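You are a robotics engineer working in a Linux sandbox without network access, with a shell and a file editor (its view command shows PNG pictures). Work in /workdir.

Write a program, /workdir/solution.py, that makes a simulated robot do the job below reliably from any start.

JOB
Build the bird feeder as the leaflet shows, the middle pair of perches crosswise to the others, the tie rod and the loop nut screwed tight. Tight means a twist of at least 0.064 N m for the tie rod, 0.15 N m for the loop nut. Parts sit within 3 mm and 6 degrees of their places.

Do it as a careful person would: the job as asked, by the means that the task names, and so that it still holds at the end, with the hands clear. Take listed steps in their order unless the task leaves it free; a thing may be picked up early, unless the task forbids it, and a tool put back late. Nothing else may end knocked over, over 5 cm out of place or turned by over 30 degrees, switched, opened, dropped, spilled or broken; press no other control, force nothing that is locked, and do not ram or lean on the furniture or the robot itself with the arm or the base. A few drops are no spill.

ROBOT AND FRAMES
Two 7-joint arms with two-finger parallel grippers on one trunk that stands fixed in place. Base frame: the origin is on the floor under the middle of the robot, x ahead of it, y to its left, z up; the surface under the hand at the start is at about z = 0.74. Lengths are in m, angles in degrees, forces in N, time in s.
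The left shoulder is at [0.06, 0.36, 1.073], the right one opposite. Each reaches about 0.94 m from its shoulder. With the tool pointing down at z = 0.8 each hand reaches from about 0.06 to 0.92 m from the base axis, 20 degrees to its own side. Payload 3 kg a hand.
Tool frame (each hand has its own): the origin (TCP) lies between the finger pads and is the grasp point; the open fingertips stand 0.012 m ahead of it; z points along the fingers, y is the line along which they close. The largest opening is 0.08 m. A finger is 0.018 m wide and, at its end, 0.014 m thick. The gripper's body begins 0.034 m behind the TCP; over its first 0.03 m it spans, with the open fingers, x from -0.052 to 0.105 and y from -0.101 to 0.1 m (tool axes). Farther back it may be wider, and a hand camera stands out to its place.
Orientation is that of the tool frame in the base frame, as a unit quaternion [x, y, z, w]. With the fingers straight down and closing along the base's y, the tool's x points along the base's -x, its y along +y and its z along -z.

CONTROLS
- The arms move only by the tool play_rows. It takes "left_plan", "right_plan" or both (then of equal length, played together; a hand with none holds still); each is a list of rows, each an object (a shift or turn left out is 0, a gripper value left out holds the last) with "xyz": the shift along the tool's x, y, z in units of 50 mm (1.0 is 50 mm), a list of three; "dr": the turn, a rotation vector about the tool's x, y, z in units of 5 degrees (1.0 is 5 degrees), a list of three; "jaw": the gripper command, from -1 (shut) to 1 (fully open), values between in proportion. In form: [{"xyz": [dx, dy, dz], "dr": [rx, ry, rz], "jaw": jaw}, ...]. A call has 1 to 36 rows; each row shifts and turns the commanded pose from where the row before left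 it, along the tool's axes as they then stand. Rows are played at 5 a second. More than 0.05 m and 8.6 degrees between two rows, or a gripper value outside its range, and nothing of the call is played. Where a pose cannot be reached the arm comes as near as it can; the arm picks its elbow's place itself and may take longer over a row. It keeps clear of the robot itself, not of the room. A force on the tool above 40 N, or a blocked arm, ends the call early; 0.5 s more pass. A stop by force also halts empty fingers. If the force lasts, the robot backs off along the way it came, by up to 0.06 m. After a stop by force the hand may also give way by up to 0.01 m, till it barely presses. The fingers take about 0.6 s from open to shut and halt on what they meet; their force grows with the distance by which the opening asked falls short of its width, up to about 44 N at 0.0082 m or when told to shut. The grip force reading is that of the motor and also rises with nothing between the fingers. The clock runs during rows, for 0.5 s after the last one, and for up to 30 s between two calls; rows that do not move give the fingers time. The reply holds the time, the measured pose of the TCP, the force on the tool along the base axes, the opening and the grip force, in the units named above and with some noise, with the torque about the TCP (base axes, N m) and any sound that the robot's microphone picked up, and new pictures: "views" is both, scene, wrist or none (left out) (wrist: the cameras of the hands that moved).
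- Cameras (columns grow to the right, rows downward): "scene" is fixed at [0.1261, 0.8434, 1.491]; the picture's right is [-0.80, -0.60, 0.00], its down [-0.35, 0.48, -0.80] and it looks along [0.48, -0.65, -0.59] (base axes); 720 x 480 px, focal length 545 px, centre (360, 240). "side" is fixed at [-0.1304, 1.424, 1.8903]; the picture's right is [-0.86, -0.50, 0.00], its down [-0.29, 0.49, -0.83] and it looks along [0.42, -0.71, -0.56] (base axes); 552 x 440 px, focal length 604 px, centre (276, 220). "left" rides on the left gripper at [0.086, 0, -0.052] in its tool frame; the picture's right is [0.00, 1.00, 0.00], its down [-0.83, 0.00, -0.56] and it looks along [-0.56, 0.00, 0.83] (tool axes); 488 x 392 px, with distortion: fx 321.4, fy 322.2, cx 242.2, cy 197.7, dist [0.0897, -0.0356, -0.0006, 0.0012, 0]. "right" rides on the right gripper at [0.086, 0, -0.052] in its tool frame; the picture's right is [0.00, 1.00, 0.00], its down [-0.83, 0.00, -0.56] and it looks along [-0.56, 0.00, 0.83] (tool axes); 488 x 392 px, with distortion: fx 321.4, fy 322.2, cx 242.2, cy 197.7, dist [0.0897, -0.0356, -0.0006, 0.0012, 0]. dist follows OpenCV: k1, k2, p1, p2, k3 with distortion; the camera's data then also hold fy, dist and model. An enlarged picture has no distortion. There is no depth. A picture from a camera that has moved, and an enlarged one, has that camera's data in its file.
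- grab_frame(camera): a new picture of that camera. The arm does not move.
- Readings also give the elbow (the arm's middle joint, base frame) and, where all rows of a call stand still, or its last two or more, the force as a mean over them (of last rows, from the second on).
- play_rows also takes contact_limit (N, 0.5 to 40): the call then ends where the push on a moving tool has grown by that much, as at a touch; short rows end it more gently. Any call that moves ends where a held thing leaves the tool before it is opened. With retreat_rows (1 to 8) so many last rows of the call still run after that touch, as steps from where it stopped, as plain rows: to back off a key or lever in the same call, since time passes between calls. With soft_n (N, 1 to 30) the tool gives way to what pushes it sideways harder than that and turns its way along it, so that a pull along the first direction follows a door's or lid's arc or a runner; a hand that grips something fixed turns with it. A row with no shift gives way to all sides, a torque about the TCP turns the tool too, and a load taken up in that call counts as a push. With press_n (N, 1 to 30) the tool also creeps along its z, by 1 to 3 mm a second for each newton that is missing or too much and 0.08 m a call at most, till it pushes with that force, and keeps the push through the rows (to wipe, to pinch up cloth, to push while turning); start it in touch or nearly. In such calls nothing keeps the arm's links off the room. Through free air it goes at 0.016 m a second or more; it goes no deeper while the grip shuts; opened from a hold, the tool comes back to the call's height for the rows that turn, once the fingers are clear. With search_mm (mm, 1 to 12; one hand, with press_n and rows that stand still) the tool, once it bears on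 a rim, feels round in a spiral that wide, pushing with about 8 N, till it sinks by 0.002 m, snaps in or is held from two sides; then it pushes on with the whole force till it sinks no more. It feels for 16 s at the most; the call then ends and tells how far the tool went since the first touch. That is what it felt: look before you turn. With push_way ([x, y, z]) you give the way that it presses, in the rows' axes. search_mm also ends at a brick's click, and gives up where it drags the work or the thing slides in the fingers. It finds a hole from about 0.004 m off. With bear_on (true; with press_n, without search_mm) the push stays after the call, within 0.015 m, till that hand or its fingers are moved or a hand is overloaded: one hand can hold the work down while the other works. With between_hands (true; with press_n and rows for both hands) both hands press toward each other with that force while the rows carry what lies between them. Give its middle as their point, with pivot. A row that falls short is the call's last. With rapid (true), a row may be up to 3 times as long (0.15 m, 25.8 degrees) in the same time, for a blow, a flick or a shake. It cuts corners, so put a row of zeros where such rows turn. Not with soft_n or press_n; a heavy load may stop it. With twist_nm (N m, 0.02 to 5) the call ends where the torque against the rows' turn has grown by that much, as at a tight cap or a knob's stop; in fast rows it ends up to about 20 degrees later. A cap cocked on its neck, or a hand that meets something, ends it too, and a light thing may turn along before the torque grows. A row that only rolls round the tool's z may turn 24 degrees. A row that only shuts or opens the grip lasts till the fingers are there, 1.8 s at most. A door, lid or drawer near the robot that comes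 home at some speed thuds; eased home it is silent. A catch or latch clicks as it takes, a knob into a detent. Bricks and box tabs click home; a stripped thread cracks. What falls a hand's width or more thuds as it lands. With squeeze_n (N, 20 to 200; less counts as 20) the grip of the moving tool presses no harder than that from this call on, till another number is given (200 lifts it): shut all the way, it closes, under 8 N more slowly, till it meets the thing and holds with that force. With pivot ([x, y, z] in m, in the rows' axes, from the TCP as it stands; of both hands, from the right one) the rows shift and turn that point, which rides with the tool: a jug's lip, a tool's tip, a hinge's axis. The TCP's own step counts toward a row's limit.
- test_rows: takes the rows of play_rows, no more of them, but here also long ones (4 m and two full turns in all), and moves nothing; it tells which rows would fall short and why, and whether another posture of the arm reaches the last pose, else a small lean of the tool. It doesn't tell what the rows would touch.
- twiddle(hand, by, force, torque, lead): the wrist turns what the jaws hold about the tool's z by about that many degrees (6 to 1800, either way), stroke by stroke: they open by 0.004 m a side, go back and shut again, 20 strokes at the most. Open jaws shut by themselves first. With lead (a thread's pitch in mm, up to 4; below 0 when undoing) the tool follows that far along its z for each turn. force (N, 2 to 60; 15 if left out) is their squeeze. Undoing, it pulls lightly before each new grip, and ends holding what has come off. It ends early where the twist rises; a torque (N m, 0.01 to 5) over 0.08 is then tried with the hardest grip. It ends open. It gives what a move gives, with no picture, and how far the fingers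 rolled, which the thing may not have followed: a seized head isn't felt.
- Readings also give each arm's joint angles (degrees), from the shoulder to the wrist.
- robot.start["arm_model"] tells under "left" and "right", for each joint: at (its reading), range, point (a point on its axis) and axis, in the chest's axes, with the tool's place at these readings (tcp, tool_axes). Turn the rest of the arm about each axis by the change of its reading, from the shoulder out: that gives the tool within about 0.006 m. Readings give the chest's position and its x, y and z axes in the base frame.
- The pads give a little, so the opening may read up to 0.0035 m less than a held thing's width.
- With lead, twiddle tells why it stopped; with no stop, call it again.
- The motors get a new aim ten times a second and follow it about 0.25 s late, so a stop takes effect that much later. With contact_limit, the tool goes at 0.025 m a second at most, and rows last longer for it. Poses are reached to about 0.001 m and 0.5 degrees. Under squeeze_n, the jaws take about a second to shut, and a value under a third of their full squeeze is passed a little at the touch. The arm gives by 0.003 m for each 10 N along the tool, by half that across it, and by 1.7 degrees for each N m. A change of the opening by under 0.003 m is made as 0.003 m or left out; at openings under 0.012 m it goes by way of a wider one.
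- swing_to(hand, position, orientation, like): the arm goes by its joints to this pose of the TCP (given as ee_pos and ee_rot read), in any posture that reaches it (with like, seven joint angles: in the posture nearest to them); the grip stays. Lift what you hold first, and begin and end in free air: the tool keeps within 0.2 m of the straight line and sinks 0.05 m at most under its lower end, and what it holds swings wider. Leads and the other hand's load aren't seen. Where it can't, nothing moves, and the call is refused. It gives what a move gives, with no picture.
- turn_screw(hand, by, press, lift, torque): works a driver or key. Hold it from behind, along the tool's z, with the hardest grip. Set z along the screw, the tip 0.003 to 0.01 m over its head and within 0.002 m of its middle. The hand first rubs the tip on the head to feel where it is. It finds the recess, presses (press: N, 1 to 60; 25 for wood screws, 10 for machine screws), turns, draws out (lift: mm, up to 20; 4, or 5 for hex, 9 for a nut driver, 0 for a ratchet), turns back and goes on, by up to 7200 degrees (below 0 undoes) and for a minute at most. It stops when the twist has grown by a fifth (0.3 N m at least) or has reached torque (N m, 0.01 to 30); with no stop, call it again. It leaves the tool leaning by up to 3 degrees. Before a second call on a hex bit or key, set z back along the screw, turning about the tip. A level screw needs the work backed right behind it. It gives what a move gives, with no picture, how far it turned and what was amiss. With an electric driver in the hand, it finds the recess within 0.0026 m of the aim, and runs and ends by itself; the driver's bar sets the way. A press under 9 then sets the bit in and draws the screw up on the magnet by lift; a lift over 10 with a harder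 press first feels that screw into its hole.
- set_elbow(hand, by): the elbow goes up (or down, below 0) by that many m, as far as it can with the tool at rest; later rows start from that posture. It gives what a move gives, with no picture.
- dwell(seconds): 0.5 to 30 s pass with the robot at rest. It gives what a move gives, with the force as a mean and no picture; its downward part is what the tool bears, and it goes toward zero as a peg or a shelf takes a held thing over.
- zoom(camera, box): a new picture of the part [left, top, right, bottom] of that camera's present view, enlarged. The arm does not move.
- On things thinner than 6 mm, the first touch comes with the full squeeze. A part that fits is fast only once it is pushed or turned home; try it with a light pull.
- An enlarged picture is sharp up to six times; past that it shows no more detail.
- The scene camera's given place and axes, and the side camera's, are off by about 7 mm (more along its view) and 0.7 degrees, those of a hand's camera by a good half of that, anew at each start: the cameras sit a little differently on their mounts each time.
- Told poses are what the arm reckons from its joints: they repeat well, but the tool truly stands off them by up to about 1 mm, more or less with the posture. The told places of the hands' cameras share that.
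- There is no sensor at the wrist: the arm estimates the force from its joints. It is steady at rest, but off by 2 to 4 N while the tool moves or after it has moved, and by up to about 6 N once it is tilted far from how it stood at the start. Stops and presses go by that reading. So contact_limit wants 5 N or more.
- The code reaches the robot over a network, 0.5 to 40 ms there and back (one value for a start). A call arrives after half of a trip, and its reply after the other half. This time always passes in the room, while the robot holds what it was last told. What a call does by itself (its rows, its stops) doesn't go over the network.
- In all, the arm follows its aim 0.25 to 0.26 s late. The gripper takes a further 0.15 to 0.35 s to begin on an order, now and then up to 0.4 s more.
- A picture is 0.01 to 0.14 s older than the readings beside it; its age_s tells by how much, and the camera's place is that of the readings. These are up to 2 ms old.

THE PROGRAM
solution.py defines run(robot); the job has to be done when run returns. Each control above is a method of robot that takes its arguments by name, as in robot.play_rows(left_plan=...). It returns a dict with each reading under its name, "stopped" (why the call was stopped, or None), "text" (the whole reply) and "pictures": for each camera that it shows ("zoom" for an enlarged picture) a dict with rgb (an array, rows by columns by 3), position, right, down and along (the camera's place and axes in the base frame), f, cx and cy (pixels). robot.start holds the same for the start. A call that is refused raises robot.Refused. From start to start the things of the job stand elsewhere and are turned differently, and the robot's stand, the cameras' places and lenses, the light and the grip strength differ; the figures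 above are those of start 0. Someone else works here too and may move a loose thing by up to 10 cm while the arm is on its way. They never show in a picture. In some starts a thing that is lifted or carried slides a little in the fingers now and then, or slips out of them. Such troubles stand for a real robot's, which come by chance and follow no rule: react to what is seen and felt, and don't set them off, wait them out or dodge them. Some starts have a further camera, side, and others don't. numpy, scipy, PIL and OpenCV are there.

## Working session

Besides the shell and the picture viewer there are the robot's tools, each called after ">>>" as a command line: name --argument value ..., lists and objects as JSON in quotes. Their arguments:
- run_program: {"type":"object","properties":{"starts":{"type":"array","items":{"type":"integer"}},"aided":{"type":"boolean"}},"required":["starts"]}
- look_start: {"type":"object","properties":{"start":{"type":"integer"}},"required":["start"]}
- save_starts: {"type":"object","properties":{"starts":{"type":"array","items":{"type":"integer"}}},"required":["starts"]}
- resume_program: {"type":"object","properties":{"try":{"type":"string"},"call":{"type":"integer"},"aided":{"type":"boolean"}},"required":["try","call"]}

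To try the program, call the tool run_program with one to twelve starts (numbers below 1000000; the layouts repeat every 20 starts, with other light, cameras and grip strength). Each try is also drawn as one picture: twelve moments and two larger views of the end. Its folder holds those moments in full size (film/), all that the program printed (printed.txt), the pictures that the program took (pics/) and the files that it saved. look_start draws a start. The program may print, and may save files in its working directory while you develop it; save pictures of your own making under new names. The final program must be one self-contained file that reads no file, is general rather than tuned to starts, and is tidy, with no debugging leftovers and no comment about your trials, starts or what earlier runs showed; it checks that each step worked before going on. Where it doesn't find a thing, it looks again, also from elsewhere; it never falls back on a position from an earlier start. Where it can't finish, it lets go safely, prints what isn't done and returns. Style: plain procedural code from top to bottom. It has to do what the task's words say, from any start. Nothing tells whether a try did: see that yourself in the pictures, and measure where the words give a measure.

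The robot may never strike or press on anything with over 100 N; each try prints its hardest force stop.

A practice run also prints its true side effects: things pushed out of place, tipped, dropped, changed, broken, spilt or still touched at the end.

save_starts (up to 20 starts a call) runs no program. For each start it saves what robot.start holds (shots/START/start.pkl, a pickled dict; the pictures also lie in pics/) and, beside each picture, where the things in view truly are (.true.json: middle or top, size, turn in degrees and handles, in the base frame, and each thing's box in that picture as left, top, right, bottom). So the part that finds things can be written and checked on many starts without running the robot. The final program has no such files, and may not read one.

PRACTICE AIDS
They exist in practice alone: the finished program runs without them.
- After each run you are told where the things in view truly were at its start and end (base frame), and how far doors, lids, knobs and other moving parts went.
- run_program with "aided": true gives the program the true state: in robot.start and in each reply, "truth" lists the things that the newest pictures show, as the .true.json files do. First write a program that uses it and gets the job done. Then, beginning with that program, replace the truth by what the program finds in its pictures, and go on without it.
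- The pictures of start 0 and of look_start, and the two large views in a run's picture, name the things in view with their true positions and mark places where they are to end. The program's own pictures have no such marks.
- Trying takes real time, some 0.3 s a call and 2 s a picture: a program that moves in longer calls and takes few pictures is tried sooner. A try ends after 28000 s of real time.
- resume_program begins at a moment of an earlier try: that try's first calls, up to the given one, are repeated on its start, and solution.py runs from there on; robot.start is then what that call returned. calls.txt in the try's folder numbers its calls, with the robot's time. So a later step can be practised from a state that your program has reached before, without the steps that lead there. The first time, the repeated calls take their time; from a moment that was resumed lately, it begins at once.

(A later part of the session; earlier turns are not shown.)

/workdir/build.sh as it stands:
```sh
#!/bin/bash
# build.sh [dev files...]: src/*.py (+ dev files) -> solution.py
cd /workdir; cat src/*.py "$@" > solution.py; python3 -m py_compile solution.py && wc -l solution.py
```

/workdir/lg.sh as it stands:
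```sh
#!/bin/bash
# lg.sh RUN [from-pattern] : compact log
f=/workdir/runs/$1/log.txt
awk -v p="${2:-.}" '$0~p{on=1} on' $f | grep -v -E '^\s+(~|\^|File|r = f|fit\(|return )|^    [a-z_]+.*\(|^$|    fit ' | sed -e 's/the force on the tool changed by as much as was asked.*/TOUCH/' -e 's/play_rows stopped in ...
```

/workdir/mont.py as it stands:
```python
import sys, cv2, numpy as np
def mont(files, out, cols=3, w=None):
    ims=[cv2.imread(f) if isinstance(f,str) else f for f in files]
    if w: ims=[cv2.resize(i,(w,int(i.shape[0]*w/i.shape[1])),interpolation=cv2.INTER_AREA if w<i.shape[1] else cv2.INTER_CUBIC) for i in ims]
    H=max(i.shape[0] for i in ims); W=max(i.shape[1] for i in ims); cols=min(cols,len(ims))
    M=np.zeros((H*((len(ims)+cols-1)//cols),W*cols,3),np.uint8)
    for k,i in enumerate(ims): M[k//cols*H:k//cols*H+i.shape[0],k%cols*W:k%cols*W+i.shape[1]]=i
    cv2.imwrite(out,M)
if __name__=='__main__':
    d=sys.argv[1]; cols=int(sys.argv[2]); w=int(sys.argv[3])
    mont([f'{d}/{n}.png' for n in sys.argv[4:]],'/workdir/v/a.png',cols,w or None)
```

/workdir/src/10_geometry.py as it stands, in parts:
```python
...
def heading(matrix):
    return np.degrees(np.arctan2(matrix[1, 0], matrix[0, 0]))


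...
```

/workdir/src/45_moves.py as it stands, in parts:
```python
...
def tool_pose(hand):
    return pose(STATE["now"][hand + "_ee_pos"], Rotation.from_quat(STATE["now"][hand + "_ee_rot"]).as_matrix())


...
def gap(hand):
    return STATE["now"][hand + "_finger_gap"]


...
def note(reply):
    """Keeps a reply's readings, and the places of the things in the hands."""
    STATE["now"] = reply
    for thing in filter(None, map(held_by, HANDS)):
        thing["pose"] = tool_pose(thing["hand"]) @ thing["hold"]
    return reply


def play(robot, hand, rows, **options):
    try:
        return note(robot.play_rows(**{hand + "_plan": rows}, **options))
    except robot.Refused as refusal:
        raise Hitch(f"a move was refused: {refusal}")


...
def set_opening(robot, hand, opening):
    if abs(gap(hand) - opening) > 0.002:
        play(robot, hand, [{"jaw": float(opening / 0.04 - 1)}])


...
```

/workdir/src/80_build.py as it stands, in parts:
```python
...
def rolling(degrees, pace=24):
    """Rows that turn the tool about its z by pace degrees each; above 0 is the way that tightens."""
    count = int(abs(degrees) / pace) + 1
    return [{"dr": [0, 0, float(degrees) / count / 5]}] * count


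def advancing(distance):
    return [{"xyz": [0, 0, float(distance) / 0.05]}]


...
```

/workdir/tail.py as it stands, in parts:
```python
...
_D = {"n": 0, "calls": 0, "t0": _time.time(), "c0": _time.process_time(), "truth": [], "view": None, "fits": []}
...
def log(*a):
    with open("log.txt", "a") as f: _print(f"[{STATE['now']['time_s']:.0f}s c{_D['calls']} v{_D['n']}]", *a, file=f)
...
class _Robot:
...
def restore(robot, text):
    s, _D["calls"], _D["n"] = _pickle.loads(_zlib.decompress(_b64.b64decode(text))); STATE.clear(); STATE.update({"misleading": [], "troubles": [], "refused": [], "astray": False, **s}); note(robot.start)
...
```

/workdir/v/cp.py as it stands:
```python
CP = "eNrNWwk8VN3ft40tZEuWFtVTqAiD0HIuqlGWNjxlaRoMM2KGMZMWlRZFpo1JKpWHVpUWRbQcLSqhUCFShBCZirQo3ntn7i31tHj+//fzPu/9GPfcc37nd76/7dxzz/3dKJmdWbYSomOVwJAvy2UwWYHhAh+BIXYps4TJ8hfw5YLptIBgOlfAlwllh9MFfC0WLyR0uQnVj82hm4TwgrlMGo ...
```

```bash
cd /workdir && sed -n 25,58p src/50_edges.py; for r in 022_start1 022_start3; do echo == $r; grep -n -E "PRINT|STEP" runs/$r/log.txt | cut -c1-150; done
```

```text
    pixels, depth = project(view, points)
    corner, corner_depth = project(view, triangles)
    side, other = corner[:, 1] - corner[:, 0], corner[:, 2] - corner[:, 0]
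    area = side[:, 0] * other[:, 1] - side[:, 1] * other[:, 0]
    keep = ((area < -1e-6) & np.all(corner.max(1) >= pixels.min(0), 1) & np.all(corner.min(1) <= pixels.max(0), 1)
            & (corner_depth.min(1) > 0.005))
    corner, near, side, other, area = corner[keep], 1 / corner_depth[keep], side[keep], other[keep], area[keep]
    x, y = pixels[:, :1] - corner[:, 0, 0], pixels[:, 1:] - corner[:, 0, 1]
    u, v = (x * other[:, 1] - y * other[:, 0]) / area, (y * side[:, 0] - x * side[:, 1]) / area
    nearness = near[:, 0] + u * (near[:, 1] - near[:, 0]) + v * (near[:, 2] - near[:, 0])
    return np.any((u >= 0) & (v >= 0) & (u + v <= 1) & (nearness * (depth[:, None] - 0.0008) > 1), axis=1)


def edge_samples(view, shape, place, others=NOTHING, count=350):
    """Points along the edges of a shape that the view shows, and the edges' directions, in the shape's frame."""
    eye = apply(inverse(place), view["pose"][:3, 3])
    facing = np.sum(shape["normals"] * unit(eye - shape["ends"].mean(1))[:, None], 2)
    outline = facing[:, 0] * facing[:, 1] < 0
    ends = shape["ends"][outline | (shape["crease"] & (facing.min(1) > 0.1))]
    seen = project(view, apply(place, ends))[0]
    length = np.minimum(np.linalg.norm(seen[:, 1] - seen[:, 0], axis=1), 600) + 1e-9
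    total = np.cumsum(length)
    along = np.arange(0.5, min(2 * count, total[-1])) / min(2 * count, total[-1]) * total[-1]
    index = np.minimum(np.searchsorted(total, along), len(ends) - 1)
    direction = ends[index, 1] - ends[index, 0]
    points, direction = ends[index, 1] - direction * ((total[index] - along) / length[index])[:, None], unit(direction)
    keep = inside(view, project(view, apply(place, points))[0], 3)
    if keep.any():
        triangles = np.concatenate([apply(place, shape["triangles"]), view["screens"], others])
        keep[keep] = ~hidden(view, apply(place, points[keep]), triangles)
    return points[keep], direction[keep]


def edge_normals(view, place, points, directions):
== 022_start1
2:[75s c39 v18] STEP 0 rod
42:[232s c117 v25] STEP 1 cone
62:[292s c155 v31] STEP 2 block
85:[348s c189 v38] STEP 3 perch
112:[392s c222 v47] STEP 4 perch
123:[446s c254 v52] PRINT Watching from elsewhere: the left arm finds no clear way
124:[446s c254 v52] PRINT Watching from elsewhere: the left arm finds no clear way
144:[468s c274 v58] STEP 5 tube
167:[518s c304 v65] STEP 6 block
190:[562s c335 v72] STEP 7 perch
219:[607s c369 v81] STEP 8 perch
251:[662s c410 v92] STEP 9 tube
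274:[712s c443 v99] STEP 10 block
297:[750s c473 v106] STEP 11 perch
299:[758s c477 v107] PRINT Fitting the perch: no hand can get at the perch.
309:[787s c494 v112] PRINT Watching from elsewhere: the left arm finds no clear way
329:[808s c514 v118] STEP 12 perch
331:[818s c519 v119] PRINT Fitting the perch: no hand can get at the perch.
335:[830s c525 v122] PRINT Fitting the perch: no hand can get at the perch.
373:[920s c587 v136] STEP 13 tube
396:[966s c619 v143] STEP 14 roof
413:[1032s c669 v151] PRINT Fitting the roof: the roof doesn't sit right.
439:[1137s c738 v182] PRINT Fitting the roof: no roof is to be seen.
442:[1226s c796 v208] PRINT Fitting the roof: no roof is to be seen.
445:[1321s c854 v234] PRINT Fitting the roof: no roof is to be seen.
448:[1413s c912 v260] PRINT Fitting the roof: no roof is to be seen.
451:[1506s c970 v286] PRINT Fitting the roof: no roof is to be seen.
454:[1599s c1028 v312] PRINT Fitting the roof: no roof is to be seen.
455:[1599s c1028 v312] PRINT Stopped, as the roof can't be fitted. Not fitted: roof, nut.
== 022_start3
2:[75s c39 v18] STEP 0 rod
42:[237s c114 v25] STEP 1 cone
62:[299s c153 v31] STEP 2 block
86:[368s c192 v40] STEP 3 perch
116:[443s c240 v51] STEP 4 perch
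150:[542s c304 v64] STEP 5 tube
174:[590s c336 v71] STEP 6 block
197:[634s c366 v78] STEP 7 perch
224:[673s c398 v87] STEP 8 perch
232:[702s c415 v90] PRINT Watching from elsewhere: the left arm finds no clear way
252:[722s c434 v96] STEP 9 tube
259:[749s c448 v98] PRINT Fitting the tube: the tube has slipped out of the fingers.
304:[833s c501 v115] STEP 10 block
315:[842s c507 v117] PRINT Fitting the block: the block isn't where it was seen.
342:[920s c551 v130] STEP 11 perch
369:[964s c582 v139] STEP 12 perch
394:[1031s c627 v148] PRINT Fitting the perch: the perch doesn't go into its seat.
418:[1069s c655 v157] STEP 13 tube
442:[1112s c686 v164] STEP 14 roof
459:[1170s c731 v172] PRINT Fitting the roof: the roof doesn't sit right.
485:[1297s c800 v203] PRINT Fitting the roof: no roof is to be seen.
488:[1413s c858 v229] PRINT Fitting the roof: no roof is to be seen.
491:[1530s c916 v255] PRINT Fitting the roof: no roof is to be seen.
494:[1646s c974 v281] PRINT Fitting the roof: no roof is to be seen.
497:[1767s c1032 v307] PRINT Fitting the roof: no roof is to be seen.
500:[1882s c1090 v333] PRINT Fitting the roof: no roof is to be seen.
501:[1882s c1090 v333] PRINT Stopped, as the roof can't be fitted. Not fitted: roof, nut.
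```

```bash
cd /workdir && grep -n -E "turned|feeder err" runs/022_start*/log.txt | cut -c1-170; ./lg.sh 022_start8 "STEP 15" 200
```

```text
runs/022_start1/log.txt:35:[232s c116 v24]   feeder err [-0.3  0.1  0. ] lean 0.0/0 yaw 12.0/101.0
runs/022_start1/log.txt:114:[409s c231 v49]   feeder err [0.5 0.3 0. ] lean 0.0/0 yaw 11.4/102.0
runs/022_start1/log.txt:115:[424s c241 v50]   feeder err [0.3 1.4 0. ] lean 0.0/0 yaw -151.1/-61.0
runs/022_start1/log.txt:116:[424s c241 v50]   turned 180 err [0.3 1.4 0. ] lean 0.0/0 yaw -151.1/-61.0
runs/022_start10/log.txt:36:[238s c120 v24]   feeder err [0.2 1.9 0. ] lean 0.0/0 yaw 84.4/-5.0
runs/022_start10/log.txt:96:[410s c225 v43]   feeder err [ 0.2 -0.3  0. ] lean 0.0/0 yaw 84.9/-5.0
runs/022_start10/log.txt:97:[424s c235 v44]   feeder err [-0.4  0.2  0. ] lean 0.0/0 yaw 38.8/-51.0
runs/022_start10/log.txt:98:[424s c235 v44]   turned 60 err [-0.4  0.2  0. ] lean 0.0/0 yaw 38.8/-51.0
runs/022_start10/log.txt:133:[484s c279 v57]   feeder err [ 0.8 -0.1  0. ] lean 0.0/0 yaw 39.2/-51.0
runs/022_start10/log.txt:134:[497s c286 v58]   feeder err [0. 1. 0.] lean 0.0/0 yaw -147.3/166.0
runs/022_start10/log.txt:135:[497s c286 v58]   turned 180 err [0. 1. 0.] lean 0.0/0 yaw -147.3/166.0
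runs/022_start10/log.txt:157:[574s c328 v68]   feeder err [-0.2 -1.   0. ] lean 0.0/0 yaw -102.4/166.0
runs/022_start10/log.txt:158:[586s c337 v69]   feeder err [-1.1  0.3  0. ] lean 0.0/0 yaw -122.5/146.0
runs/022_start10/log.txt:159:[586s c337 v69]   turned 30 err [-1.1  0.3  0. ] lean 0.0/0 yaw -122.5/146.0
runs/022_start10/log.txt:282:[827s c502 v104]   feeder err [-0.3 -0.7  0. ] lean 0.0/0 yaw -124.3/147.0
runs/022_start10/log.txt:283:[841s c512 v105]   feeder err [-0.1  0.8  0. ] lean 0.0/0 yaw 87.7/87.0
runs/022_start10/log.txt:284:[841s c512 v105]   turned 120 err [-0.1  0.8  0. ] lean 0.0/0 yaw 87.7/87.0
runs/022_start10/log.txt:339:[1008s c610 v133]   feeder err [ 0.4 -0.8  0. ] lean 0.0/0 yaw 177.4/87.0
runs/022_start10/log.txt:340:[1023s c620 v134]   feeder err [0.6 1.2 0. ] lean 0.0/0 yaw 20.9/19.0
runs/022_start10/log.txt:341:[1023s c620 v134]   turned 180 err [0.6 1.2 0. ] lean 0.0/0 yaw 20.9/19.0
runs/022_start3/log.txt:35:[237s c113 v24]   feeder err [-1.5  0.3  0. ] lean 0.0/0 yaw -10.6/169.0
runs/022_start3/log.txt:88:[388s c201 v42]   feeder err [0.8 0.2 0. ] lean 0.0/0 yaw -11.2/169.0
runs/022_start3/log.txt:89:[400s c209 v43]   feeder err [ 0.6 -0.2  0. ] lean 0.0/0 yaw -39.1/141.0
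runs/022_start3/log.txt:90:[400s c209 v43]   turned 30 err [ 0.6 -0.2  0. ] lean 0.0/0 yaw -39.1/141.0
runs/022_start3/log.txt:118:[462s c248 v53]   feeder err [-0.   0.8  0. ] lean 0.0/0 yaw -39.1/141.0
runs/022_start3/log.txt:119:[478s c258 v54]   feeder err [-0.9 -0.8  0. ] lean 0.0/0 yaw 158.7/-22.0
runs/022_start3/log.txt:120:[478s c258 v54]   turned 180 err [-0.9 -0.8  0. ] lean 0.0/0 yaw 158.7/-22.0
runs/022_start3/log.txt:121:[490s c263 v55]   feeder err [ 0.3 -0.1  0. ] lean 0.0/0 yaw 159.3/-22.0
runs/022_start3/log.txt:122:[503s c273 v56]   feeder err [ 0.4 -0.5  0. ] lean 0.0/0 yaw 134.8/-46.0
runs/022_start3/log.txt:123:[503s c273 v56]   turned 30 err [ 0.4 -0.5  0. ] lean 0.0/0 yaw 134.8/-46.0
runs/022_start3/log.txt:371:[978s c590 v141]   feeder err [ 1.4 -0.5  0. ] lean 0.0/0 yaw 133.9/-46.0
runs/022_start3/log.txt:372:[995s c600 v142]   feeder err [ 0.  -0.1  0. ] lean 0.0/0 yaw -21.7/171.0
runs/022_start3/log.txt:373:[995s c600 v142]   turned 180 err [ 0.  -0.1  0. ] lean 0.0/0 yaw -21.7/171.0
runs/022_start5/log.txt:34:[230s c119 v24]   feeder err [-2.   1.2  0. ] lean 0.0/0 yaw -31.2/149.0
runs/022_start5/log.txt:118:[412s c240 v51]   feeder err [-0.3  1.2  0. ] lean 0.0/0 yaw -31.6/149.0
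runs/022_start5/log.txt:119:[426s c250 v52]   feeder err [0.7 0.2 0. ] lean 0.0/0 yaw -151.4/29.0
runs/022_start5/log.txt:120:[426s c250 v52]   turned 120 err [0.7 0.2 0. ] lean 0.0/0 yaw -151.4/29.0
runs/022_start5/log.txt:231:[666s c404 v93]   feeder err [0.6 1.  0. ] lean 0.0/0 yaw -151.6/29.0
runs/022_start5/log.txt:232:[679s c414 v94]   feeder err [1.1 0.7 0. ] lean 0.0/0 yaw 118.8/-61.0
runs/022_start5/log.txt:233:[679s c414 v94]   turned 90 err [1.1 0.7 0. ] lean 0.0/0 yaw 118.8/-61.0
runs/022_start8/log.txt:36:[234s c114 v24]   feeder err [-0.5  0.3  0. ] lean 0.0/0 yaw 85.0/-95.0
runs/022_start8/log.txt:118:[439s c241 v52]   feeder err [-0.1  1.1  0. ] lean 0.0/0 yaw 85.1/-95.0
runs/022_start8/log.txt:119:[454s c251 v53]   feeder err [0.9 0.3 0. ] lean 0.0/0 yaw -55.3/124.0
runs/022_start8/log.txt:120:[454s c251 v53]   turned 150 err [0.9 0.3 0. ] lean 0.0/0 yaw -55.3/124.0
runs/022_start8/log.txt:463:[1222s c769 v156]   feeder err [-0.4  2.   0. ] lean 0.0/0 yaw -64.7/115.0
[1054s c669 v146] STEP 15 nut
[1061s c673 v147]   looked nut [('nut', 0.78, 'no truth')]
[1068s c676 v148]   sharpen right nut no truth
[1074s c679 v148]   grasp right nut 0.0213
[1077s c681 v149]   hold no truth
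[1086s c686 v151]   hold no truth
[1095s c692 v151]   grasp left nut 0.0051
[1100s c695 v151]   handed over from right
[1100s c696 v152]   hold no truth
[1104s c699 v153]   hold no truth
[1104s c700 v154]   rod top [0.5354 0.0065 1.0404] axis [0.536  0.0065]
[1115s c711 v154]   ! row 3 (left hand): TOUCH
[1116s c712 v154]   ! row 3 (left hand): TOUCH
[1118s c712 v154]   descend False [0.  0.4 5.8] [1.0, 2.4, 0.9]
[1123s c715 v154]   stroke 187 False [0.5353 0.0055 1.0667] [4.0, -1.4, -0.3] -0.08
[1125s c718 v155]   caught True
[1131s c721 v155]   grasp left nut 0.0059
[1137s c724 v155]   stroke 181 False [0.5348 0.0076 1.0669] [-0.8, 0.8, 3.6] -0.02
[1142s c727 v155]   grasp left nut 0.0059
[1148s c730 v155]   stroke 180 False [0.535  0.0072 1.066 ] [0.3, 2.4, 4.8] 0.03
[1153s c733 v155]   grasp left nut 0.0059
[1160s c736 v155]   stroke 180 False [0.5353 0.0069 1.0656] [0.4, 3.2, 3.0] 0.0
[1165s c739 v155]   grasp left nut 0.0059
[1170s c742 v155]   stroke 180 False [0.5351 0.0072 1.0652] [1.1, 1.4, 6.5] -0.01
[1176s c745 v155]   grasp left nut 0.0059
[1182s c748 v155]   stroke 180 False [0.5348 0.0076 1.0643] [-0.4, 3.1, 3.2] 0.16
[1188s c751 v155]   grasp left nut 0.0055
[1194s c754 v155]   stroke 180 False [0.535  0.0071 1.063 ] [1.5, 2.9, 2.2] 0.0
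[1199s c757 v155]   grasp left nut 0.0055
[1205s c760 v155]   stroke 180 False [0.5359 0.0074 1.0625] [4.0, 2.5, 0.3] 0.02
[1210s c763 v155]   grasp left nut 0.0049
[1210s c765 v155]   ! row 3 (left hand): the torque grew by the amount asked; the commanded pose is n 
[1211s c765 v155]   stroke 180 True [0.5354 0.0061 1.0621] [1.4, -0.7, 2.0] 0.13
[1222s c769 v156]   feeder err [-0.4  2.   0. ] lean 0.0/0 yaw -64.7/115.0
[1222s c770 v157]   seated True no truth
[1222s c770 v157] PRINT The feeder is built.
[1232s c771 v157] checkpoint end cpu 131 real 1698
```

```bash
cd /workdir && ls runs/022_start8 | grep -v -E "^v[0-9]|^cp_" ; sed -n 755,775p runs/022_start8/calls.txt | cut -c1-220; cat mk.py; cat ed.py | head -30
```

```text
calls.txt
film
film.png
log.txt
pics
printed.txt
solution.py
755 1197.7 s play_rows
756 1199.4 s play_rows
757 1200.1 s play_rows
758 1203.9 s play_rows
759 1204.6 s play_rows
760 1205.7 s play_rows
761 1207.8 s play_rows
762 1209.8 s play_rows
763 1210.5 s play_rows
764 1211.4 s play_rows
765 1212.5 s play_rows
766 1220.3 s play_rows
767 1222.2 s play_rows
768 1222.2 s zoom
769 1226.5 s zoom
770 1232.1 s swing_to
import sys,pickle,zlib,base64,subprocess
run,cp,dev=sys.argv[1:4]; raw=open(f'runs/{run}/cp_{cp}.pkl','rb').read()
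open('v/cp.py','w').write('CP = "%s"\n'%base64.b64encode(zlib.compress(raw,9)).decode())
subprocess.run(['./build.sh','tail.py','v/cp.py',dev]); print('resume',run,'call',pickle.loads(raw)[1])
def sub(p,a,b):
    p='/workdir/src/'+p if not p.startswith('/') else p
    s=open(p).read(); assert a in s,(p,a); open(p,'w').write(s.replace(a,b,1))
def between_(p,a,b,new):
    p='/workdir/src/'+p; s=open(p).read(); i=s.index(a); j=s.index(b,i) if b else len(s); open(p,'w').write(s[:i]+new+s[j:])
L='60_look.py'; M='45_moves.py'; A='42_arms.py'; H='70_handle.py'; B='80_build.py'; P='30_parts.py'; F='55_find.py'; E='50_edges.py'
```

```bash
cd /workdir && cat > d_nut.py <<'EOF'

def run(robot):
    robot=_Robot(robot); restore(robot,CP); h="left"
    def show(tag, views="none"):
        r=note(robot.play_rows(left_plan=[{}]*3, views=views))
        tr=[(t["name"],t["yaw"]) for t in _D["truth"] if t["name"] in("feeder dish","feeder roof")] if views!="none" else ""
        log(tag, "yaw %.1f"%heading(tool_pose(h)), "z %.4f"%tool_pose(h)[2,3], r[h+"_ft_force"], r[h+"_wrist_torque"], gap(h), r[h+"_grasp_force"], tr, [l for l in r["text"].split("\n") if "sound" in l or "crack" in l])
    show("start","scene")
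    play(robot,h,advancing(0.003)); show("lean")
    for k in range(16):
        play(robot,h,rolling(2.9,3)); show("roll %d"%k, "scene" if k%3==2 else "none")
    play(robot,h,advancing(0.003)); show("lean more","scene")
    for k in range(8):
        play(robot,h,rolling(2.9,3)); show("roll %d"%k, "scene" if k%2 else "none")
    play(robot,h,advancing(0.004)); show("lean more","scene")
    for k in range(8):
        play(robot,h,rolling(2.9,3)); show("roll %d"%k, "scene" if k%2 else "none")
    play(robot,h,advancing(-0.01)); show("unlean","scene")
    set_opening(robot,h,0.04); show("open","scene")
EOF
python3 mk.py 022_start8 s15 d_nut.py
```

```text
2306 solution.py
resume 022_start8 call 669
```

>>> resume_program --try "022_start8" --call 762 --aided true

```text
start 8: the program ran to its end; ended at 1279 s after 75 calls; force stops 0; side effects: none; picture: runs/023_start8/film.png
truly, at the start (base frame, m): feeder dish middle [0.536, 0.006, 0.75], turned -94.0 degrees; seed cone middle [0.392, 0.416, 0.754], turned -45.0 degrees; port block middle [0.355, 0.032, 0.759], turned 100.0 degrees; perch middle [0.373, -0.103, 0.746], turned 63.0 degrees; perch middle [0.663, -0.112, 0.761], turned -180.0 degrees; seed tube middle [0.445, 0.25, 0.765], turned -152.0 degrees; port block middle [0.328, 0.157, 0.759], turned -11.0 degrees; perch middle [0.663, -0.148, 0.761], turned -180.0 degrees; perch middle [0.663, -0.184, 0.761], turned -180.0 degrees; seed tube middle [0.478, 0.409, 0.765], turned -172.0 degrees; port block middle [0.638, 0.233, 0.759], turned -68.0 degrees; perch middle [0.592, -0.227, 0.75], turned -177.0 degrees; perch middle [0.521, -0.448, 0.746], turned 5.0 degrees; seed tube middle [0.587, 0.336, 0.765], turned -14.0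 degrees; feeder roof middle [0.498, -0.177, 0.76], turned 84.0 degrees; tie rod middle [0.685, -0.303, 0.888], turned -90.0 degrees
truly, at the end (base frame, m): feeder dish middle [0.54, 0.011, 0.75], turned 109.0 degrees; seed cone middle [0.54, 0.011, 0.774], turned 122.0 degrees; port block middle [0.54, 0.012, 0.852], turned 19.0 degrees; perch middle [0.56, -0.045, 0.921], turned -71.0 degrees; perch middle [0.56, -0.046, 0.765], turned -71.0 degrees; seed tube middle [0.54, 0.012, 0.813], turned -161.0 degrees; port block middle [0.54, 0.011, 0.774], turned -71.0 degrees; perch middle [0.483, -0.007, 0.843], turned -161.0 degrees; perch middle [0.598, 0.032, 0.843], turned 19.0 degrees; seed tube middle [0.54, 0.012, 0.891], turned 109.0 degrees; port block middle [0.541, 0.012, 0.93], turned 109.0 degrees; perch middle [0.521, 0.07, 0.921], turned 109.0 degrees; perch middle [0.52, 0.069, 0.765], turned 109.0 degrees; seed tube middle [0.541, 0.012, 0.969], turned -71.0 degrees; feeder roof middle [0.54, 0.011, 1.009], turned 109.0 degrees; tie rod middle [0.54, 0.011, 0.896], turned -40.0 degrees
```

```bash
cd /workdir && cut -c1-200 runs/023_start8/log.txt
```

```text
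[1209s c670 v146] start yaw -87.3 z 1.0665 [2.8, -1.0, 0.6] [-0.04, 0.08, 0.01] 0.0061 39.1 [('feeder dish', 110.0), ('feeder roof', 111.0)] []
[1211s c672 v146] lean yaw -87.2 z 1.0663 [4.5, -1.7, 7.7] [0.15, 0.13, -0.1] 0.0061 39.1  []
[1213s c674 v146] roll 0 yaw -90.2 z 1.0661 [3.5, -1.4, 6.3] [0.12, 0.05, -0.05] 0.0061 39.3  []
[1215s c676 v146] roll 1 yaw -92.8 z 1.0660 [4.8, -1.8, 7.0] [0.05, 0.24, 0.03] 0.0061 39.3  []
[1217s c678 v146] roll 2 yaw -95.4 z 1.0660 [3.3, -2.9, 8.0] [0.16, 0.07, -0.02] 0.0061 39.1 [('feeder dish', 110.0), ('feeder roof', 111.0)] []
[1219s c680 v146] roll 3 yaw -98.4 z 1.0659 [2.6, -2.4, 6.6] [0.06, 0.11, 0.02] 0.0061 39.2  []
[1220s c682 v146] roll 4 yaw -101.7 z 1.0660 [2.8, -2.2, 6.7] [0.11, 0.17, -0.07] 0.0061 38.7  []
[1222s c684 v146] roll 5 yaw -104.2 z 1.0659 [2.8, -1.6, 8.4] [0.19, 0.07, 0.0] 0.0061 39.0 [('feeder dish', 110.0), ('feeder roof', 111.0)] []
[1224s c686 v146] roll 6 yaw -107.3 z 1.0659 [1.5, -2.0, 5.3] [0.11, -0.07, -0.08] 0.0061 39.4  []
[1226s c688 v146] roll 7 yaw -110.4 z 1.0656 [0.1, -1.6, 4.3] [0.07, -0.12, -0.02] 0.0061 39.1  []
[1228s c690 v146] roll 8 yaw -113.3 z 1.0656 [-0.5, -0.3, 5.5] [0.19, -0.07, -0.03] 0.0061 39.1 [('feeder dish', 110.0), ('feeder roof', 111.0)] []
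[1230s c692 v146] roll 9 yaw -116.0 z 1.0655 [-1.3, 1.4, 4.6] [-0.03, -0.01, 0.04] 0.0061 39.2  []
[1232s c694 v146] roll 10 yaw -118.8 z 1.0656 [-1.6, 0.0, 5.0] [0.18, -0.03, 0.09] 0.0061 39.3  []
[1233s c696 v146] roll 11 yaw -121.8 z 1.0657 [-2.5, 1.3, 6.0] [-0.08, 0.07, 0.04] 0.0061 39.1 [('feeder dish', 110.0), ('feeder roof', 111.0)] []
[1235s c698 v146] roll 12 yaw -124.5 z 1.0656 [-0.5, 0.5, 6.7] [0.31, 0.08, 0.09] 0.0061 39.1  []
[1237s c700 v146] roll 13 yaw -127.5 z 1.0657 [-2.6, 1.5, 8.4] [-0.05, -0.01, 0.04] 0.0061 39.2  []
[1239s c702 v146] roll 14 yaw -130.5 z 1.0658 [-3.3, 1.3, 6.2] [0.09, -0.25, 0.03] 0.0061 38.7 [('feeder dish', 111.0), ('feeder roof', 111.0)] []
[1241s c704 v146] roll 15 yaw -133.4 z 1.0658 [-2.1, 0.4, 8.1] [0.21, -0.05, 0.18] 0.0061 38.6  []
[1243s c706 v146] lean more yaw -133.4 z 1.0657 [-2.8, 0.9, 12.1] [0.21, -0.04, 0.18] 0.0061 39.0 [('feeder dish', 111.0), ('feeder roof', 111.0)] []
[1245s c708 v146] roll 0 yaw -136.3 z 1.0656 [-4.4, 2.5, 12.6] [-0.09, -0.05, 0.03] 0.0061 38.7  []
[1246s c710 v146] roll 1 yaw -139.3 z 1.0656 [-2.3, 2.4, 15.1] [-0.01, 0.16, 0.09] 0.0061 39.1 [('feeder dish', 111.0), ('feeder roof', 111.0)] []
[1248s c712 v146] roll 2 yaw -142.1 z 1.0660 [-3.1, 2.7, 14.1] [0.07, -0.01, 0.04] 0.0061 38.9  []
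[1250s c714 v146] roll 3 yaw -144.7 z 1.0660 [-3.6, 4.4, 14.6] [-0.23, 0.02, 0.2] 0.0061 39.6 [('feeder dish', 110.0), ('feeder roof', 110.0)] []
[1252s c716 v146] roll 4 yaw -147.8 z 1.0661 [-2.8, 4.1, 13.4] [-0.04, -0.12, 0.09] 0.0061 39.4  []
[1254s c718 v146] roll 5 yaw -150.5 z 1.0660 [-2.9, 2.3, 13.1] [0.08, 0.02, 0.11] 0.0061 39.5 [('feeder dish', 110.0), ('feeder roof', 110.0)] []
[1256s c720 v146] roll 6 yaw -153.5 z 1.0661 [-4.6, 3.3, 14.3] [-0.12, -0.09, 0.07] 0.0061 39.3  []
[1258s c722 v146] roll 7 yaw -156.3 z 1.0660 [-2.4, 3.8, 13.1] [-0.13, -0.1, 0.05] 0.0061 39.1 [('feeder dish', 110.0), ('feeder roof', 110.0)] []
[1260s c724 v146] lean more yaw -156.3 z 1.0660 [-3.8, 4.5, 19.5] [-0.12, -0.1, 0.05] 0.0061 39.3 [('feeder dish', 110.0), ('feeder roof', 110.0)] []
[1261s c726 v146] roll 0 yaw -159.3 z 1.0660 [-2.9, 3.9, 21.8] [0.13, -0.11, 0.11] 0.0061 39.0  []
[1263s c728 v146] roll 1 yaw -162.2 z 1.0659 [-2.2, 4.7, 19.6] [-0.1, 0.06, 0.19] 0.0061 39.2 [('feeder dish', 110.0), ('feeder roof', 110.0)] []
[1265s c730 v146] roll 2 yaw -165.2 z 1.0658 [-5.2, 4.1, 19.5] [-0.12, -0.08, 0.16] 0.0061 38.6  []
[1267s c732 v146] roll 3 yaw -168.1 z 1.0658 [-3.6, 6.4, 21.5] [-0.18, -0.05, 0.05] 0.0061 39.0 [('feeder dish', 109.0), ('feeder roof', 109.0)] []
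[1269s c734 v146] roll 4 yaw -170.9 z 1.0654 [-1.3, 5.0, 20.9] [-0.18, 0.16, -0.02] 0.0061 39.2  []
[1271s c736 v146] roll 5 yaw -173.8 z 1.0655 [-2.3, 5.5, 20.1] [-0.12, -0.18, 0.01] 0.0061 39.2 [('feeder dish', 109.0), ('feeder roof', 109.0)] []
[1273s c738 v146] roll 6 yaw -176.7 z 1.0655 [-2.4, 4.7, 19.8] [-0.16, 0.09, 0.01] 0.0061 38.7  []
[1275s c740 v146] roll 7 yaw -179.5 z 1.0659 [-2.8, 6.1, 22.2] [-0.19, 0.02, 0.07] 0.0061 38.7 [('feeder dish', 109.0), ('feeder roof', 109.0)] []
[1276s c742 v146] unlean yaw -179.8 z 1.0659 [0.4, 2.9, 1.5] [-0.28, -0.17, 0.09] 0.0061 38.9 [('feeder dish', 109.0), ('feeder roof', 109.0)] []
[1278s c744 v146] open yaw -179.7 z 1.0661 [0.3, 1.6, 0.0] [-0.19, -0.05, 0.07] 0.0401 0.0 [('feeder dish', 109.0), ('feeder roof', 109.0)] []
```

```bash
cd /workdir && sed -n 297,345p runs/022_start1/log.txt | grep -v "    fit" | cut -c1-260; echo; sed -n 304,322p runs/022_start3/log.txt | cut -c1-200; echo; sed -n 374,417p runs/022_start3/log.txt | cut -c1-200
```

```text
[750s c473 v106] STEP 11 perch
[758s c477 v107]   looked perch [('perch', 0.78, 'err [ 0.5 -0.8 -1. ] lean 2.0/2 yaw -155.7/-156.0')]
[758s c477 v107] PRINT Fitting the perch: no hand can get at the perch.
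[758s c477 v107] checkpoint h1 cpu 91 real 922
[766s c481 v109]   located err [1.1 0.7 0. ] lean 0.0/0 yaw -151.5/-61.0
[768s c483 v110]   looked perch [('perch', 0.87, 'err [ 0.3  1.  -1. ] lean 2.0/2 yaw -155.4/-156.0')]
[775s c486 v111]   sharpen right perch err [ 0.2  0.2 -0.3] lean 1.9/2 yaw -155.8/-156.0
[781s c490 v111]   grasp right perch 0.013
[784s c492 v112]   hold err [-1.  -1.1  0.5] lean 1.3/2 yaw -155.7/-156.0
[787s c494 v112] PRINT Watching from elsewhere: the left arm finds no clear way
[793s c496 v112]   watcher left [ 0.475  -0.0846  0.9949] perch way -61
[795s c499 v114]   hold err [ 0.9 -0.9  0.1] lean 0.6/0 yaw -60.3/-60.0
[795s c499 v114]   support err [0.6 0.2 0.2] lean 0.0/0 yaw 118.7/-61.0
[796s c502 v116]   hold err [0.4 0.1 0.4] lean 0.4/1 yaw -61.2/-61.0
[796s c502 v116]   support err [0.5 0.1 0. ] lean 0.0/0 yaw 118.8/-61.0
[803s c509 v116]   descend True [ 0.1 -0.6  0.3] [0.4, 0.1, -0.5]
[808s c514 v118]   seated True err [0.8 0.5 0. ] lean 5.3/5 yaw -61.4/-61.0
[808s c514 v118] checkpoint s12 cpu 99 real 983
[808s c514 v118] STEP 12 perch
[818s c519 v119]   looked perch [('perch', 0.81, 'err [ 0.8  0.4 -1.1] lean 2.1/2 yaw -156.9/-156.0')]
[818s c519 v119] PRINT Fitting the perch: no hand can get at the perch.
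[818s c519 v119] checkpoint h2 cpu 101 real 993
[827s c523 v121]   located err [1. 2. 0.] lean 0.0/0 yaw -151.6/-61.0
[830s c525 v122]   looked perch [('perch', 0.81, 'err [ 0.3  0.6 -1.1] lean 2.1/2 yaw -157.0/-156.0')]
[830s c525 v122] PRINT Fitting the perch: no hand can get at the perch.
[830s c525 v122] checkpoint h3 cpu 107 real 1009
[838s c529 v124]   located err [0.1 1.4 0. ] lean 0.0/0 yaw -151.7/-61.0
[841s c531 v125]   looked perch [('perch', 0.79, 'err [ 0.6 -0.7 -0.8] lean 1.9/2 yaw -154.8/-156.0')]
[847s c534 v126]   sharpen right perch err [ 1.1 -0.7 -1.2] lean 2.5/2 yaw -155.9/-156.0
[854s c540 v126]   grasp right perch 0.0064
[857s c542 v127]   hold err [ 0.3 -0.8  0.9] lean 2.4/3 yaw -156.6/-156.0
[870s c550 v127]   put down right

[833s c501 v115] STEP 10 block
[838s c504 v116]   looked block [('block', 0.53, 'err [-0.1 -0.  -0.2] lean 0.1/0 yaw 95.7/-84.0')]
[842s c507 v117]     fit block [116, 117] 0.41 [1.8 1.7 6.1] [-1.2 -0.5 -1. ]
[842s c507 v117]     fit block [116, 117] 0.40 [2.9 2.8 9.5] [-4.7 -2.9  0.9]
[842s c507 v117]     fit block [116, 117] 0.38 [1.9 4.2 9.3] [-5.1 -2.3  0.4]
[842s c507 v117]     fit block [116, 117] 0.21 [11.8  4.7  2.1] [-2.1 -3.8 12. ]
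[842s c507 v117]     fit block [116, 117] 0.32 [-1.3  0.2  8.3] [-5.2 -2.2 -1.9]
[842s c507 v117]     fit block [116, 117] 0.30 [1.8 1.5 8. ] [-4.5 -2.4  0.9]
[842s c507 v117]     fit block [116, 117] 0.29 [ 2.9  3.8 11.4] [ 1.4 -2.2 -5.4]
[842s c507 v117]     fit block [116, 117] 0.36 [8.9 1.8 9.4] [0.  0.4 2.8]
[842s c507 v117]     fit block [117] 0.17 [-0. -0. -0.] [-0. -0.  0.]
[842s c507 v117] PRINT Fitting the block: the block isn't where it was seen.
[842s c507 v117] checkpoint h2 cpu 133 real 1025
[853s c511 v119]   located err [ 0.9 -0.8  0. ] lean 0.0/0 yaw 132.8/-46.0
[863s c516 v121]   looked block []
[874s c522 v123]   looked block []
[876s c524 v124]   looked block [('block', 0.57, 'err [ 0.4 -0.1  0. ] lean 0.1/0 yaw 96.0/-84.0')]
[887s c527 v125]     fit block [124, 125] 0.78 [-0.5 -0.5 -0.2] [ 0.1  0.2 -0. ]
[887s c527 v125]     fit block [125] 0.93 [ 0. -0.  0.] [0. 0. 0.]

[1001s c604 v143]     fit perch [140, 143] 0.85 [ 0.2 -1.7  0.9] [-0.3  0.4  1.5]
[1001s c604 v143]     fit perch [143] 0.92 [ 0.  0. -0.] [-0.  0.  0.]
[1001s c604 v143]   sharpen right perch err [ 0.1 -1.4  0.2] lean 1.5/2 yaw -161.3/-162.0
[1008s c608 v143]   grasp right perch 0.0131
[1010s c610 v144]     fit perch [144] 0.67 [-0.9 -0.2 -0.3] [ 0.4  2.2 -1. ]
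[1010s c610 v144]   hold err [ 0.1 -0.6  0.4] lean 0.9/0 yaw -160.6/-160.0
[1020s c613 v144]   watcher left [0.5613 0.1503 0.9358] perch way -21
[1022s c615 v145]     fit block [145] 0.39 [-1.4 -3.   0.7] [-0.2  0.3  0.8]
[1022s c616 v146]     fit block [146] 0.36 [ 0.6 -1.3 -0.9] [-0.2 -0.3  0.3]
[1022s c616 v146]     fit perch [145, 146] 0.72 [-0.5  0.  -1.1] [-0.1  2.1 -1.1]
[1022s c616 v146]   hold err [ 1.2 -0.4  1.3] lean 0.4/1 yaw -20.4/-21.0
[1022s c616 v146]   support err [2.2 2.2 1.2] lean 0.0/0 yaw 159.8/-7.0
[1023s c618 v147]     fit block [147] 0.39 [ 1.8 -0.5 -0.3] [-0.2  0.1  0.6]
[1023s c619 v148]     fit block [148] 0.39 [ 0.6 -2.9  0. ] [-0.1 -0.4  0.4]
[1023s c619 v148]     fit perch [147, 148] 0.82 [-0.6  0.1 -0.7] [-0.1  2.1 -1.2]
[1023s c619 v148]   hold err [ 0.8 -0.4  0.4] lean 0.4/1 yaw -20.4/-21.0
[1023s c619 v148]   support err [0.6 3.3 1. ] lean 0.0/0 yaw 160.5/-7.0
[1029s c626 v148]   ! play_rows stopped in row 4 (right hand): the force on the tool changed by as much as was asked; the  
[1030s c627 v148]   ! play_rows stopped in row 4 (right hand): the force on the tool changed by as much as was asked; the  
[1031s c627 v148]   descend False [ 1.  -0.   9.9] [-1.0, -0.1, 1.2]
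[1031s c627 v148] PRINT Fitting the perch: the perch doesn't go into its seat.
[1031s c627 v148] checkpoint h3 cpu 157 real 1291
[1044s c633 v150]   located err [-1.1  0.1  0. ] lean 0.0/0 yaw -8.8/171.0
[1044s c634 v151]     fit perch [151] 0.97 [-0.6  0.1 -0.5] [-0.2 -0.6 -0.5]
[1044s c634 v151]   hold err [ 0.1 -0.   0.3] lean 20.5/20 yaw -179.3/-180.0
[1054s c637 v151]   watcher left [0.572  0.2381 1.027 ] perch way -8
[1056s c639 v152]     fit block [152] 0.94 [ 0.6  0.5 -0.2] [-0.2 -0.   0.2]
[1056s c640 v153]     fit block [153] 0.75 [ 0.5  0.3 -0.9] [ 0.   0.1 -0.3]
[1056s c640 v153]     fit perch [152, 153] 0.83 [-0.8  0.1 -0.5] [ 0.2 -0.8 -0.5]
[1056s c640 v153]   hold err [ 0.5 -0.4  0.8] lean 0.6/1 yaw -8.4/-9.0
[1056s c640 v153]   support err [-0.1 -0.2  0.3] lean 0.0/0 yaw 172.1/-8.0
[1057s c642 v154]     fit block [154] 0.93 [-0.1  0.  -0. ] [-0.2 -0.  -0. ]
[1057s c643 v155]     fit block [155] 0.75 [ 0.5  0.3 -0.9] [ 0.   0.1 -0.3]
[1057s c643 v155]     fit perch [154, 155] 0.76 [-0.3  0.  -0.4] [ 0.2 -0.7 -0.4]
[1057s c643 v155]   hold err [0.4 0.1 1.1] lean 0.6/1 yaw -7.9/-8.0
[1057s c643 v155]   support err [-0.  -0.3  0.3] lean 0.0/0 yaw 172.1/-8.0
[1064s c650 v155]   descend True [0.8 0.4 0.1] [-1.2, 0.8, -1.6]
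[1069s c654 v156]     fit block [156] 0.77 [ 0.4  0.  -0.8] [ 0.   0.1 -0.2]
[1069s c655 v157]     fit block [157] 0.87 [ 0.2 -0.5  0.1] [-0.2 -0.1  0.2]
[1069s c655 v157]     fit block [156, 157] 0.82 [ 0. -0. -0.] [-0.1 -0.  -0. ]
[1069s c655 v157]     fit perch [156, 157] 0.92 [0.3 0.5 0.9] [0.4 1.7 0. ]
[1069s c655 v157]     fit perch [156, 157] 0.91 [-0.3 -0.   0.7] [0.6 5.2 0.1]
[1069s c655 v157]   seated True err [ 0.2 -0.2  0.4] lean 5.7/5 yaw -7.9/-8.0
[1069s c655 v157] checkpoint s13 cpu 163 real 1351
```

```bash
cd /workdir && cat dev.py; sed -n 1,45p src/40_hand.py; sed -n 95,175p src/42_arms.py
```

```text
import pickle, glob, sys, os, time, json
for f in sorted(glob.glob('/workdir/src/*.py')): exec(compile(open(f).read(),f,'exec'))
from mont import mont
np.set_printoptions(precision=4,suppress=True,linewidth=160)
def loadraw(p): return pickle.load(open(p+'.pkl','rb'))
def rawview(p):
    c=loadraw(p); A=np.array([c['right'],c['down'],c['along']]).T; U,_,V=np.linalg.svd(A)
    return dict(rgb=c['rgb'],f=c['f'],centre=np.array([c['cx'],c['cy']])-0.5,pose=pose(c['position'],U@V),raw=c)
def draw(view,items,scale=2,screens=NOTHING):
    im=cv2.resize(view['rgb'][:,:,::-1].copy(),None,fx=scale,fy=scale,interpolation=cv2.INTER_CUBIC)
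    for shape,place in items:
        pts,_=edge_samples(view,shape,place,screens,count=400)
        for u in project(view,apply(place,pts))[0]: cv2.circle(im,tuple(np.round(((u+0.5)*scale-0.5)*16).astype(int).tolist()),14,(255,0,255),-1,cv2.LINE_AA,4)
    return im
def sview(p):
    c=loadraw(p); v=rawview(p); r=c['read']
    if 'dist' in c:
        K=np.array([[c['f'],0,c['cx']-.5],[0,c['fy'],c['cy']-.5],[0,0,1]]); K2=K.copy(); K2[0,0]=K2[1,1]=v['f']=c['f']*1.05
        v['rgb']=cv2.undistort(c['rgb'],K,np.array(c['dist'],float),None,K2)
    T={h:pose(r[h+'_ee_pos'],Rotation.from_quat(r[h+'_ee_rot']).as_matrix()) for h in HANDS}
    h=min(HANDS,key=lambda h:np.linalg.norm((T[h]@CAMERA)[:3,3]-v['pose'][:3,3])); v['hand']=h; v['wide']=v['f']<450; v['tool']=T[h]
    v['screens']=apply(T[h],box_triangles(hand_boxes(r[h+'_finger_gap'])[:4])); return v
def truth(n):
    T={}
    for f in glob.glob(f'shots/{n}/pics/*.true.json'):
        for t in json.load(open(f))['things']: T[t['name'],tuple(t['centre'])]=t
    return list(T.values())
NAMES={'feeder dish':'dish','tie rod':'rod','perch':'perch','seed tube':'tube','port block':'block','seed cone':'cone','feeder roof':'roof','loop nut':'nut'}
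def true_thing(t):
    k=NAMES[t['name']]; R=turn('z',t['yaw'])@(turn('x',180) if t['tilt']>150 else turn('y',t['tilt']) if k=='perch' else np.eye(4))
    return dict(kind=k,pose=shift(*t['centre'])@R@shift(*-SHAPES[k]['middle']),score=1.0)
def true_world(n):
    STATE.clear(); STATE.update(troubles=[],refused=[],misleading=[]); STATE['floor']=TABLE+.0015; st=pickle.load(open(f'shots/{n}/start.pkl','rb')); set_up_arms(st)
    STATE['things']=[true_thing(t) for t in truth(n)]; rod=things_of('rod')[0]; rod['standing']=True
    yaw=[heading(p['pose']) for p in things_of('perch') if lean_of(p['pose'])<3]; yaw=np.degrees(np.angle(np.sum(np.exp(1j*np.radians(yaw)))))-90
    STATE['things'].append(dict(kind='rack',fixed=True,pose=shift(*rod['pose'][:2,3],TABLE)@turn('z',yaw)))
    x=max(max(t['pose'][0,3] for t in STATE['things'] if t['pose'][1,3]>0.05)+0.06,rod['pose'][0,3]+0.08)
    STATE['things'].append(dict(kind='leaflet',fixed=True,pose=shift(x,0.3,TABLE))); STATE['wall']=x+0.25
    return st
def load(run,n):
    d=pickle.load(open(f'runs/{run}/v{n:03d}.pkl','rb')); v=d['view']; v['rgb']=cv2.imdecode(v['rgb'],1)
    STATE.clear(); STATE.update({"misleading":[],"troubles":[],"refused":[],**d["state"]}); v['truth']=d['truth']; v['size']=np.array(v['rgb'].shape[1::-1]); return v
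# ---------------------------------------------------------------- the hand's own shape (tool frame)

CAMERA = shift(0.086, 0, -0.052) @ turn("y", -34) @ turn("z", 90)


def block_of(x, y, z, frame=np.eye(4)):
    """A box as the pose of its middle and its half sizes."""
    limits = np.array([x, y, z]) * MM
    return frame @ shift(*limits.mean(1)), np.ptp(limits, axis=1) / 2


def hand_boxes(opening):
    """The boxes that hold the hand; the first six are the fingers."""
    half = opening / 2 / MM
    fingers = [block_of((-width, width), (side * half, side * (half + thickness)), z) for side in (1, -1)
               for width, thickness, z in ((7.5, 14, (-8, 9.5)), (8, 20, (-17, -8)), (10, 26, (-34, -17)))]
    return fingers + [block_of((-21, 21), (-101, 101), (-100, -34)),
                      block_of((-52, -20), (-20, 20), (-80, -45)),
                      block_of((20, 80), (-8, 8), (-100, -62)),
                      block_of((-44, 44), (-44, 44), (-150, -100)),
                      block_of((0, 85), (-85, 85), (-152, -112)),
                      block_of((-13, 13), (-12.5, 12.5), (-27, -4), CAMERA)]


def box_triangles(boxes):
    return np.concatenate([apply(place, UNIT_BOX * half) for place, half in boxes])


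def box_points(boxes):
    """Points on the faces of some boxes."""
    points = []
    for place, half in boxes:
        grid = np.stack(np.meshgrid(*(np.linspace(-1, 1, 2 + int(size / 0.004)) for size in half)), -1).reshape(-1, 3)
        points.append(apply(place, grid[np.abs(grid).max(1) == 1] * half))
    return np.concatenate(points)


def part_box(kind, place):
    corners = SHAPES[kind]["corners"]
    return place @ shift(*SHAPES[kind]["middle"]), np.ptp(corners, axis=0) / 2


UNIT_BOX = make_shape([box((-1, 1), (-1, 1), (-1, 1))])["triangles"] / MM


def hand_room(tools, boxes, tree, floor=None):
    """For each pose of the tool, how far its boxes stay from the table, the wall and the tree's points."""
    room = np.full(len(tools), FAR)
    for place, half in boxes:
        frames = tools @ place
        extent = np.abs(frames[:, :3, :3]) @ half
        room = np.minimum.reduce([room, frames[:, 2, 3] - extent[:, 2] - (floor or STATE["floor"]),
                                  STATE["wall"] - frames[:, 0, 3] - extent[:, 0]])
    for place, half in boxes:
        frames, reach = tools @ place, np.linalg.norm(half) + FAR
        near = (room > 0) & np.isfinite(tree.query(frames[:, :3, 3], distance_upper_bound=reach)[0])
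        for k in np.flatnonzero(near):
            points = tree.data[tree.query_ball_point(frames[k, :3, 3], reach + 1e-6, return_sorted=False)]
            outside = np.maximum(np.abs((points - frames[k, :3, 3]) @ frames[k, :3, :3]) - half, 0)
            room[k] = min(room[k], np.sqrt(np.einsum("ij,ij->i", outside, outside).min()))
    return room


def arm_room(hand, postures, tree):
    """For each posture, how far the arm's links stay from the table, the wall, the trunk and the tree's points."""
    middles, radii = arm_balls(hand, postures)
    trunk = np.linalg.norm(np.maximum(np.abs(middles[..., :2]) - (0.11, 0.17), 0), axis=-1)
    nearest = tree.query(middles, distance_upper_bound=radii.max() + FAR)[0]
    room = np.minimum.reduce([nearest, trunk, middles[..., 2] - min(STATE["floor"], 0.95), STATE["wall"] - middles[..., 0]]) - radii
    return np.minimum(room.min(1), FAR)


def reach_paths(hand, paths, tree):
    """For each path of tool poses the arm's best first posture for going along it, and a cost (inf: no way)."""
    paths = np.array(paths)
    arm = STATE["arm", hand]
    seeds = np.radians([(0, 0, 0, 110, 0, 80, -45), (0, 0, 0, 110, 0, 80, 70), (0, 0, 0, 110, 0, 80, -160),
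                        (0, 10, 50, 110, -70, 80, -45), (0, 10, -50, 110, 70, 80, -45),
                        (0, 10, 40, 110, 90, 70, -120), (0, 10, -40, 110, -90, 70, 30)])
    targets = np.repeat(paths, len(seeds), axis=0)
    postures = np.tile(seeds, (len(paths), 1))
    wrist = targets[:, -1, :3, 3] - 0.2 * targets[:, -1, :3, 2] - arm["points"][0]
    postures[:, 0] = arm["axes"][0, 2] * np.arctan2(wrist[:, 1], wrist[:, 0]) - 0.7 * postures[:, 2]
    costs = np.where(np.linalg.norm(wrist, axis=1) < 0.82, 0.0, np.inf)
    for k in reversed(range(paths.shape[1])):
        live = np.flatnonzero(np.isfinite(costs))
        if len(live):
            postures[live], reached = solve(hand, targets[live, k], postures[live], 26 * (k == paths.shape[1] - 1))
            room = arm_room(hand, postures[live], tree)
            cost = awkwardness(hand, postures[live]) + (1 - room / FAR)
            costs[live] = np.maximum(costs[live], np.where(reached & (room > 0), cost, np.inf))
    best = np.arange(len(paths)) * len(seeds) + costs.reshape(len(paths), -1).argmin(1)
    return postures[best], costs[best]


def workable(hand, paths, boxes, tree, margin=0.003, most=60):
    """The paths along which the hand keeps a margin and the arm can go, as (cost, number, first posture)."""
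    paths = np.array(paths)
    room = np.full(len(paths), FAR)
    for k in reversed(range(paths.shape[1])):
        live = room >= margin
        room[live] = np.minimum(room[live], hand_room(paths[live, k], boxes, tree))
    numbers = np.flatnonzero(room >= margin)
    if len(numbers) > most:
        numbers = numbers[np.linspace(0, len(numbers) - 1, most).astype(int)]
    if not len(numbers):
        return []
    postures, costs = reach_paths(hand, paths[numbers], tree)
    costs += 0.004 / (room[numbers] + 0.001)
    return [(costs[k], numbers[k], postures[k]) for k in np.argsort(costs) if np.isfinite(costs[k])]


def swing_is_clear(hand, first, last, boxes, tree):
    """Whether the straight way by the joints keeps clear, or at least as clear as its ends are."""
    if any(name == hand and min(np.abs(np.r_[first - a, last - b]).max(), np.abs(np.r_[first - b, last - a]).max()) < 0.5
           for name, a, b in STATE["refused"]):
        return False
    shares = np.linspace(0, 1, 6 + int(np.abs(last - first).max() / 0.035))
    postures = first + shares[:, None] * (last - first)
    tools = chain(hand, postures)[0]
    line = tools[0, :3, 3] + shares[:, None] * (tools[-1, :3, 3] - tools[0, :3, 3])
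    if (np.linalg.norm(tools[:, :3, 3] - line, axis=1).max() > 0.17
            or tools[:, 2, 3].min() < tools[[0, -1], 2, 3].min() - 0.04):
        return False
    gone = np.cumsum(np.r_[0, np.linalg.norm(np.diff(tools[:, :3, 3], axis=0), axis=1)])
    for measure, wanted in ((lambda: arm_room(hand, postures, tree), 0.01), (lambda: hand_room(tools, boxes, tree), 0.02)):
```

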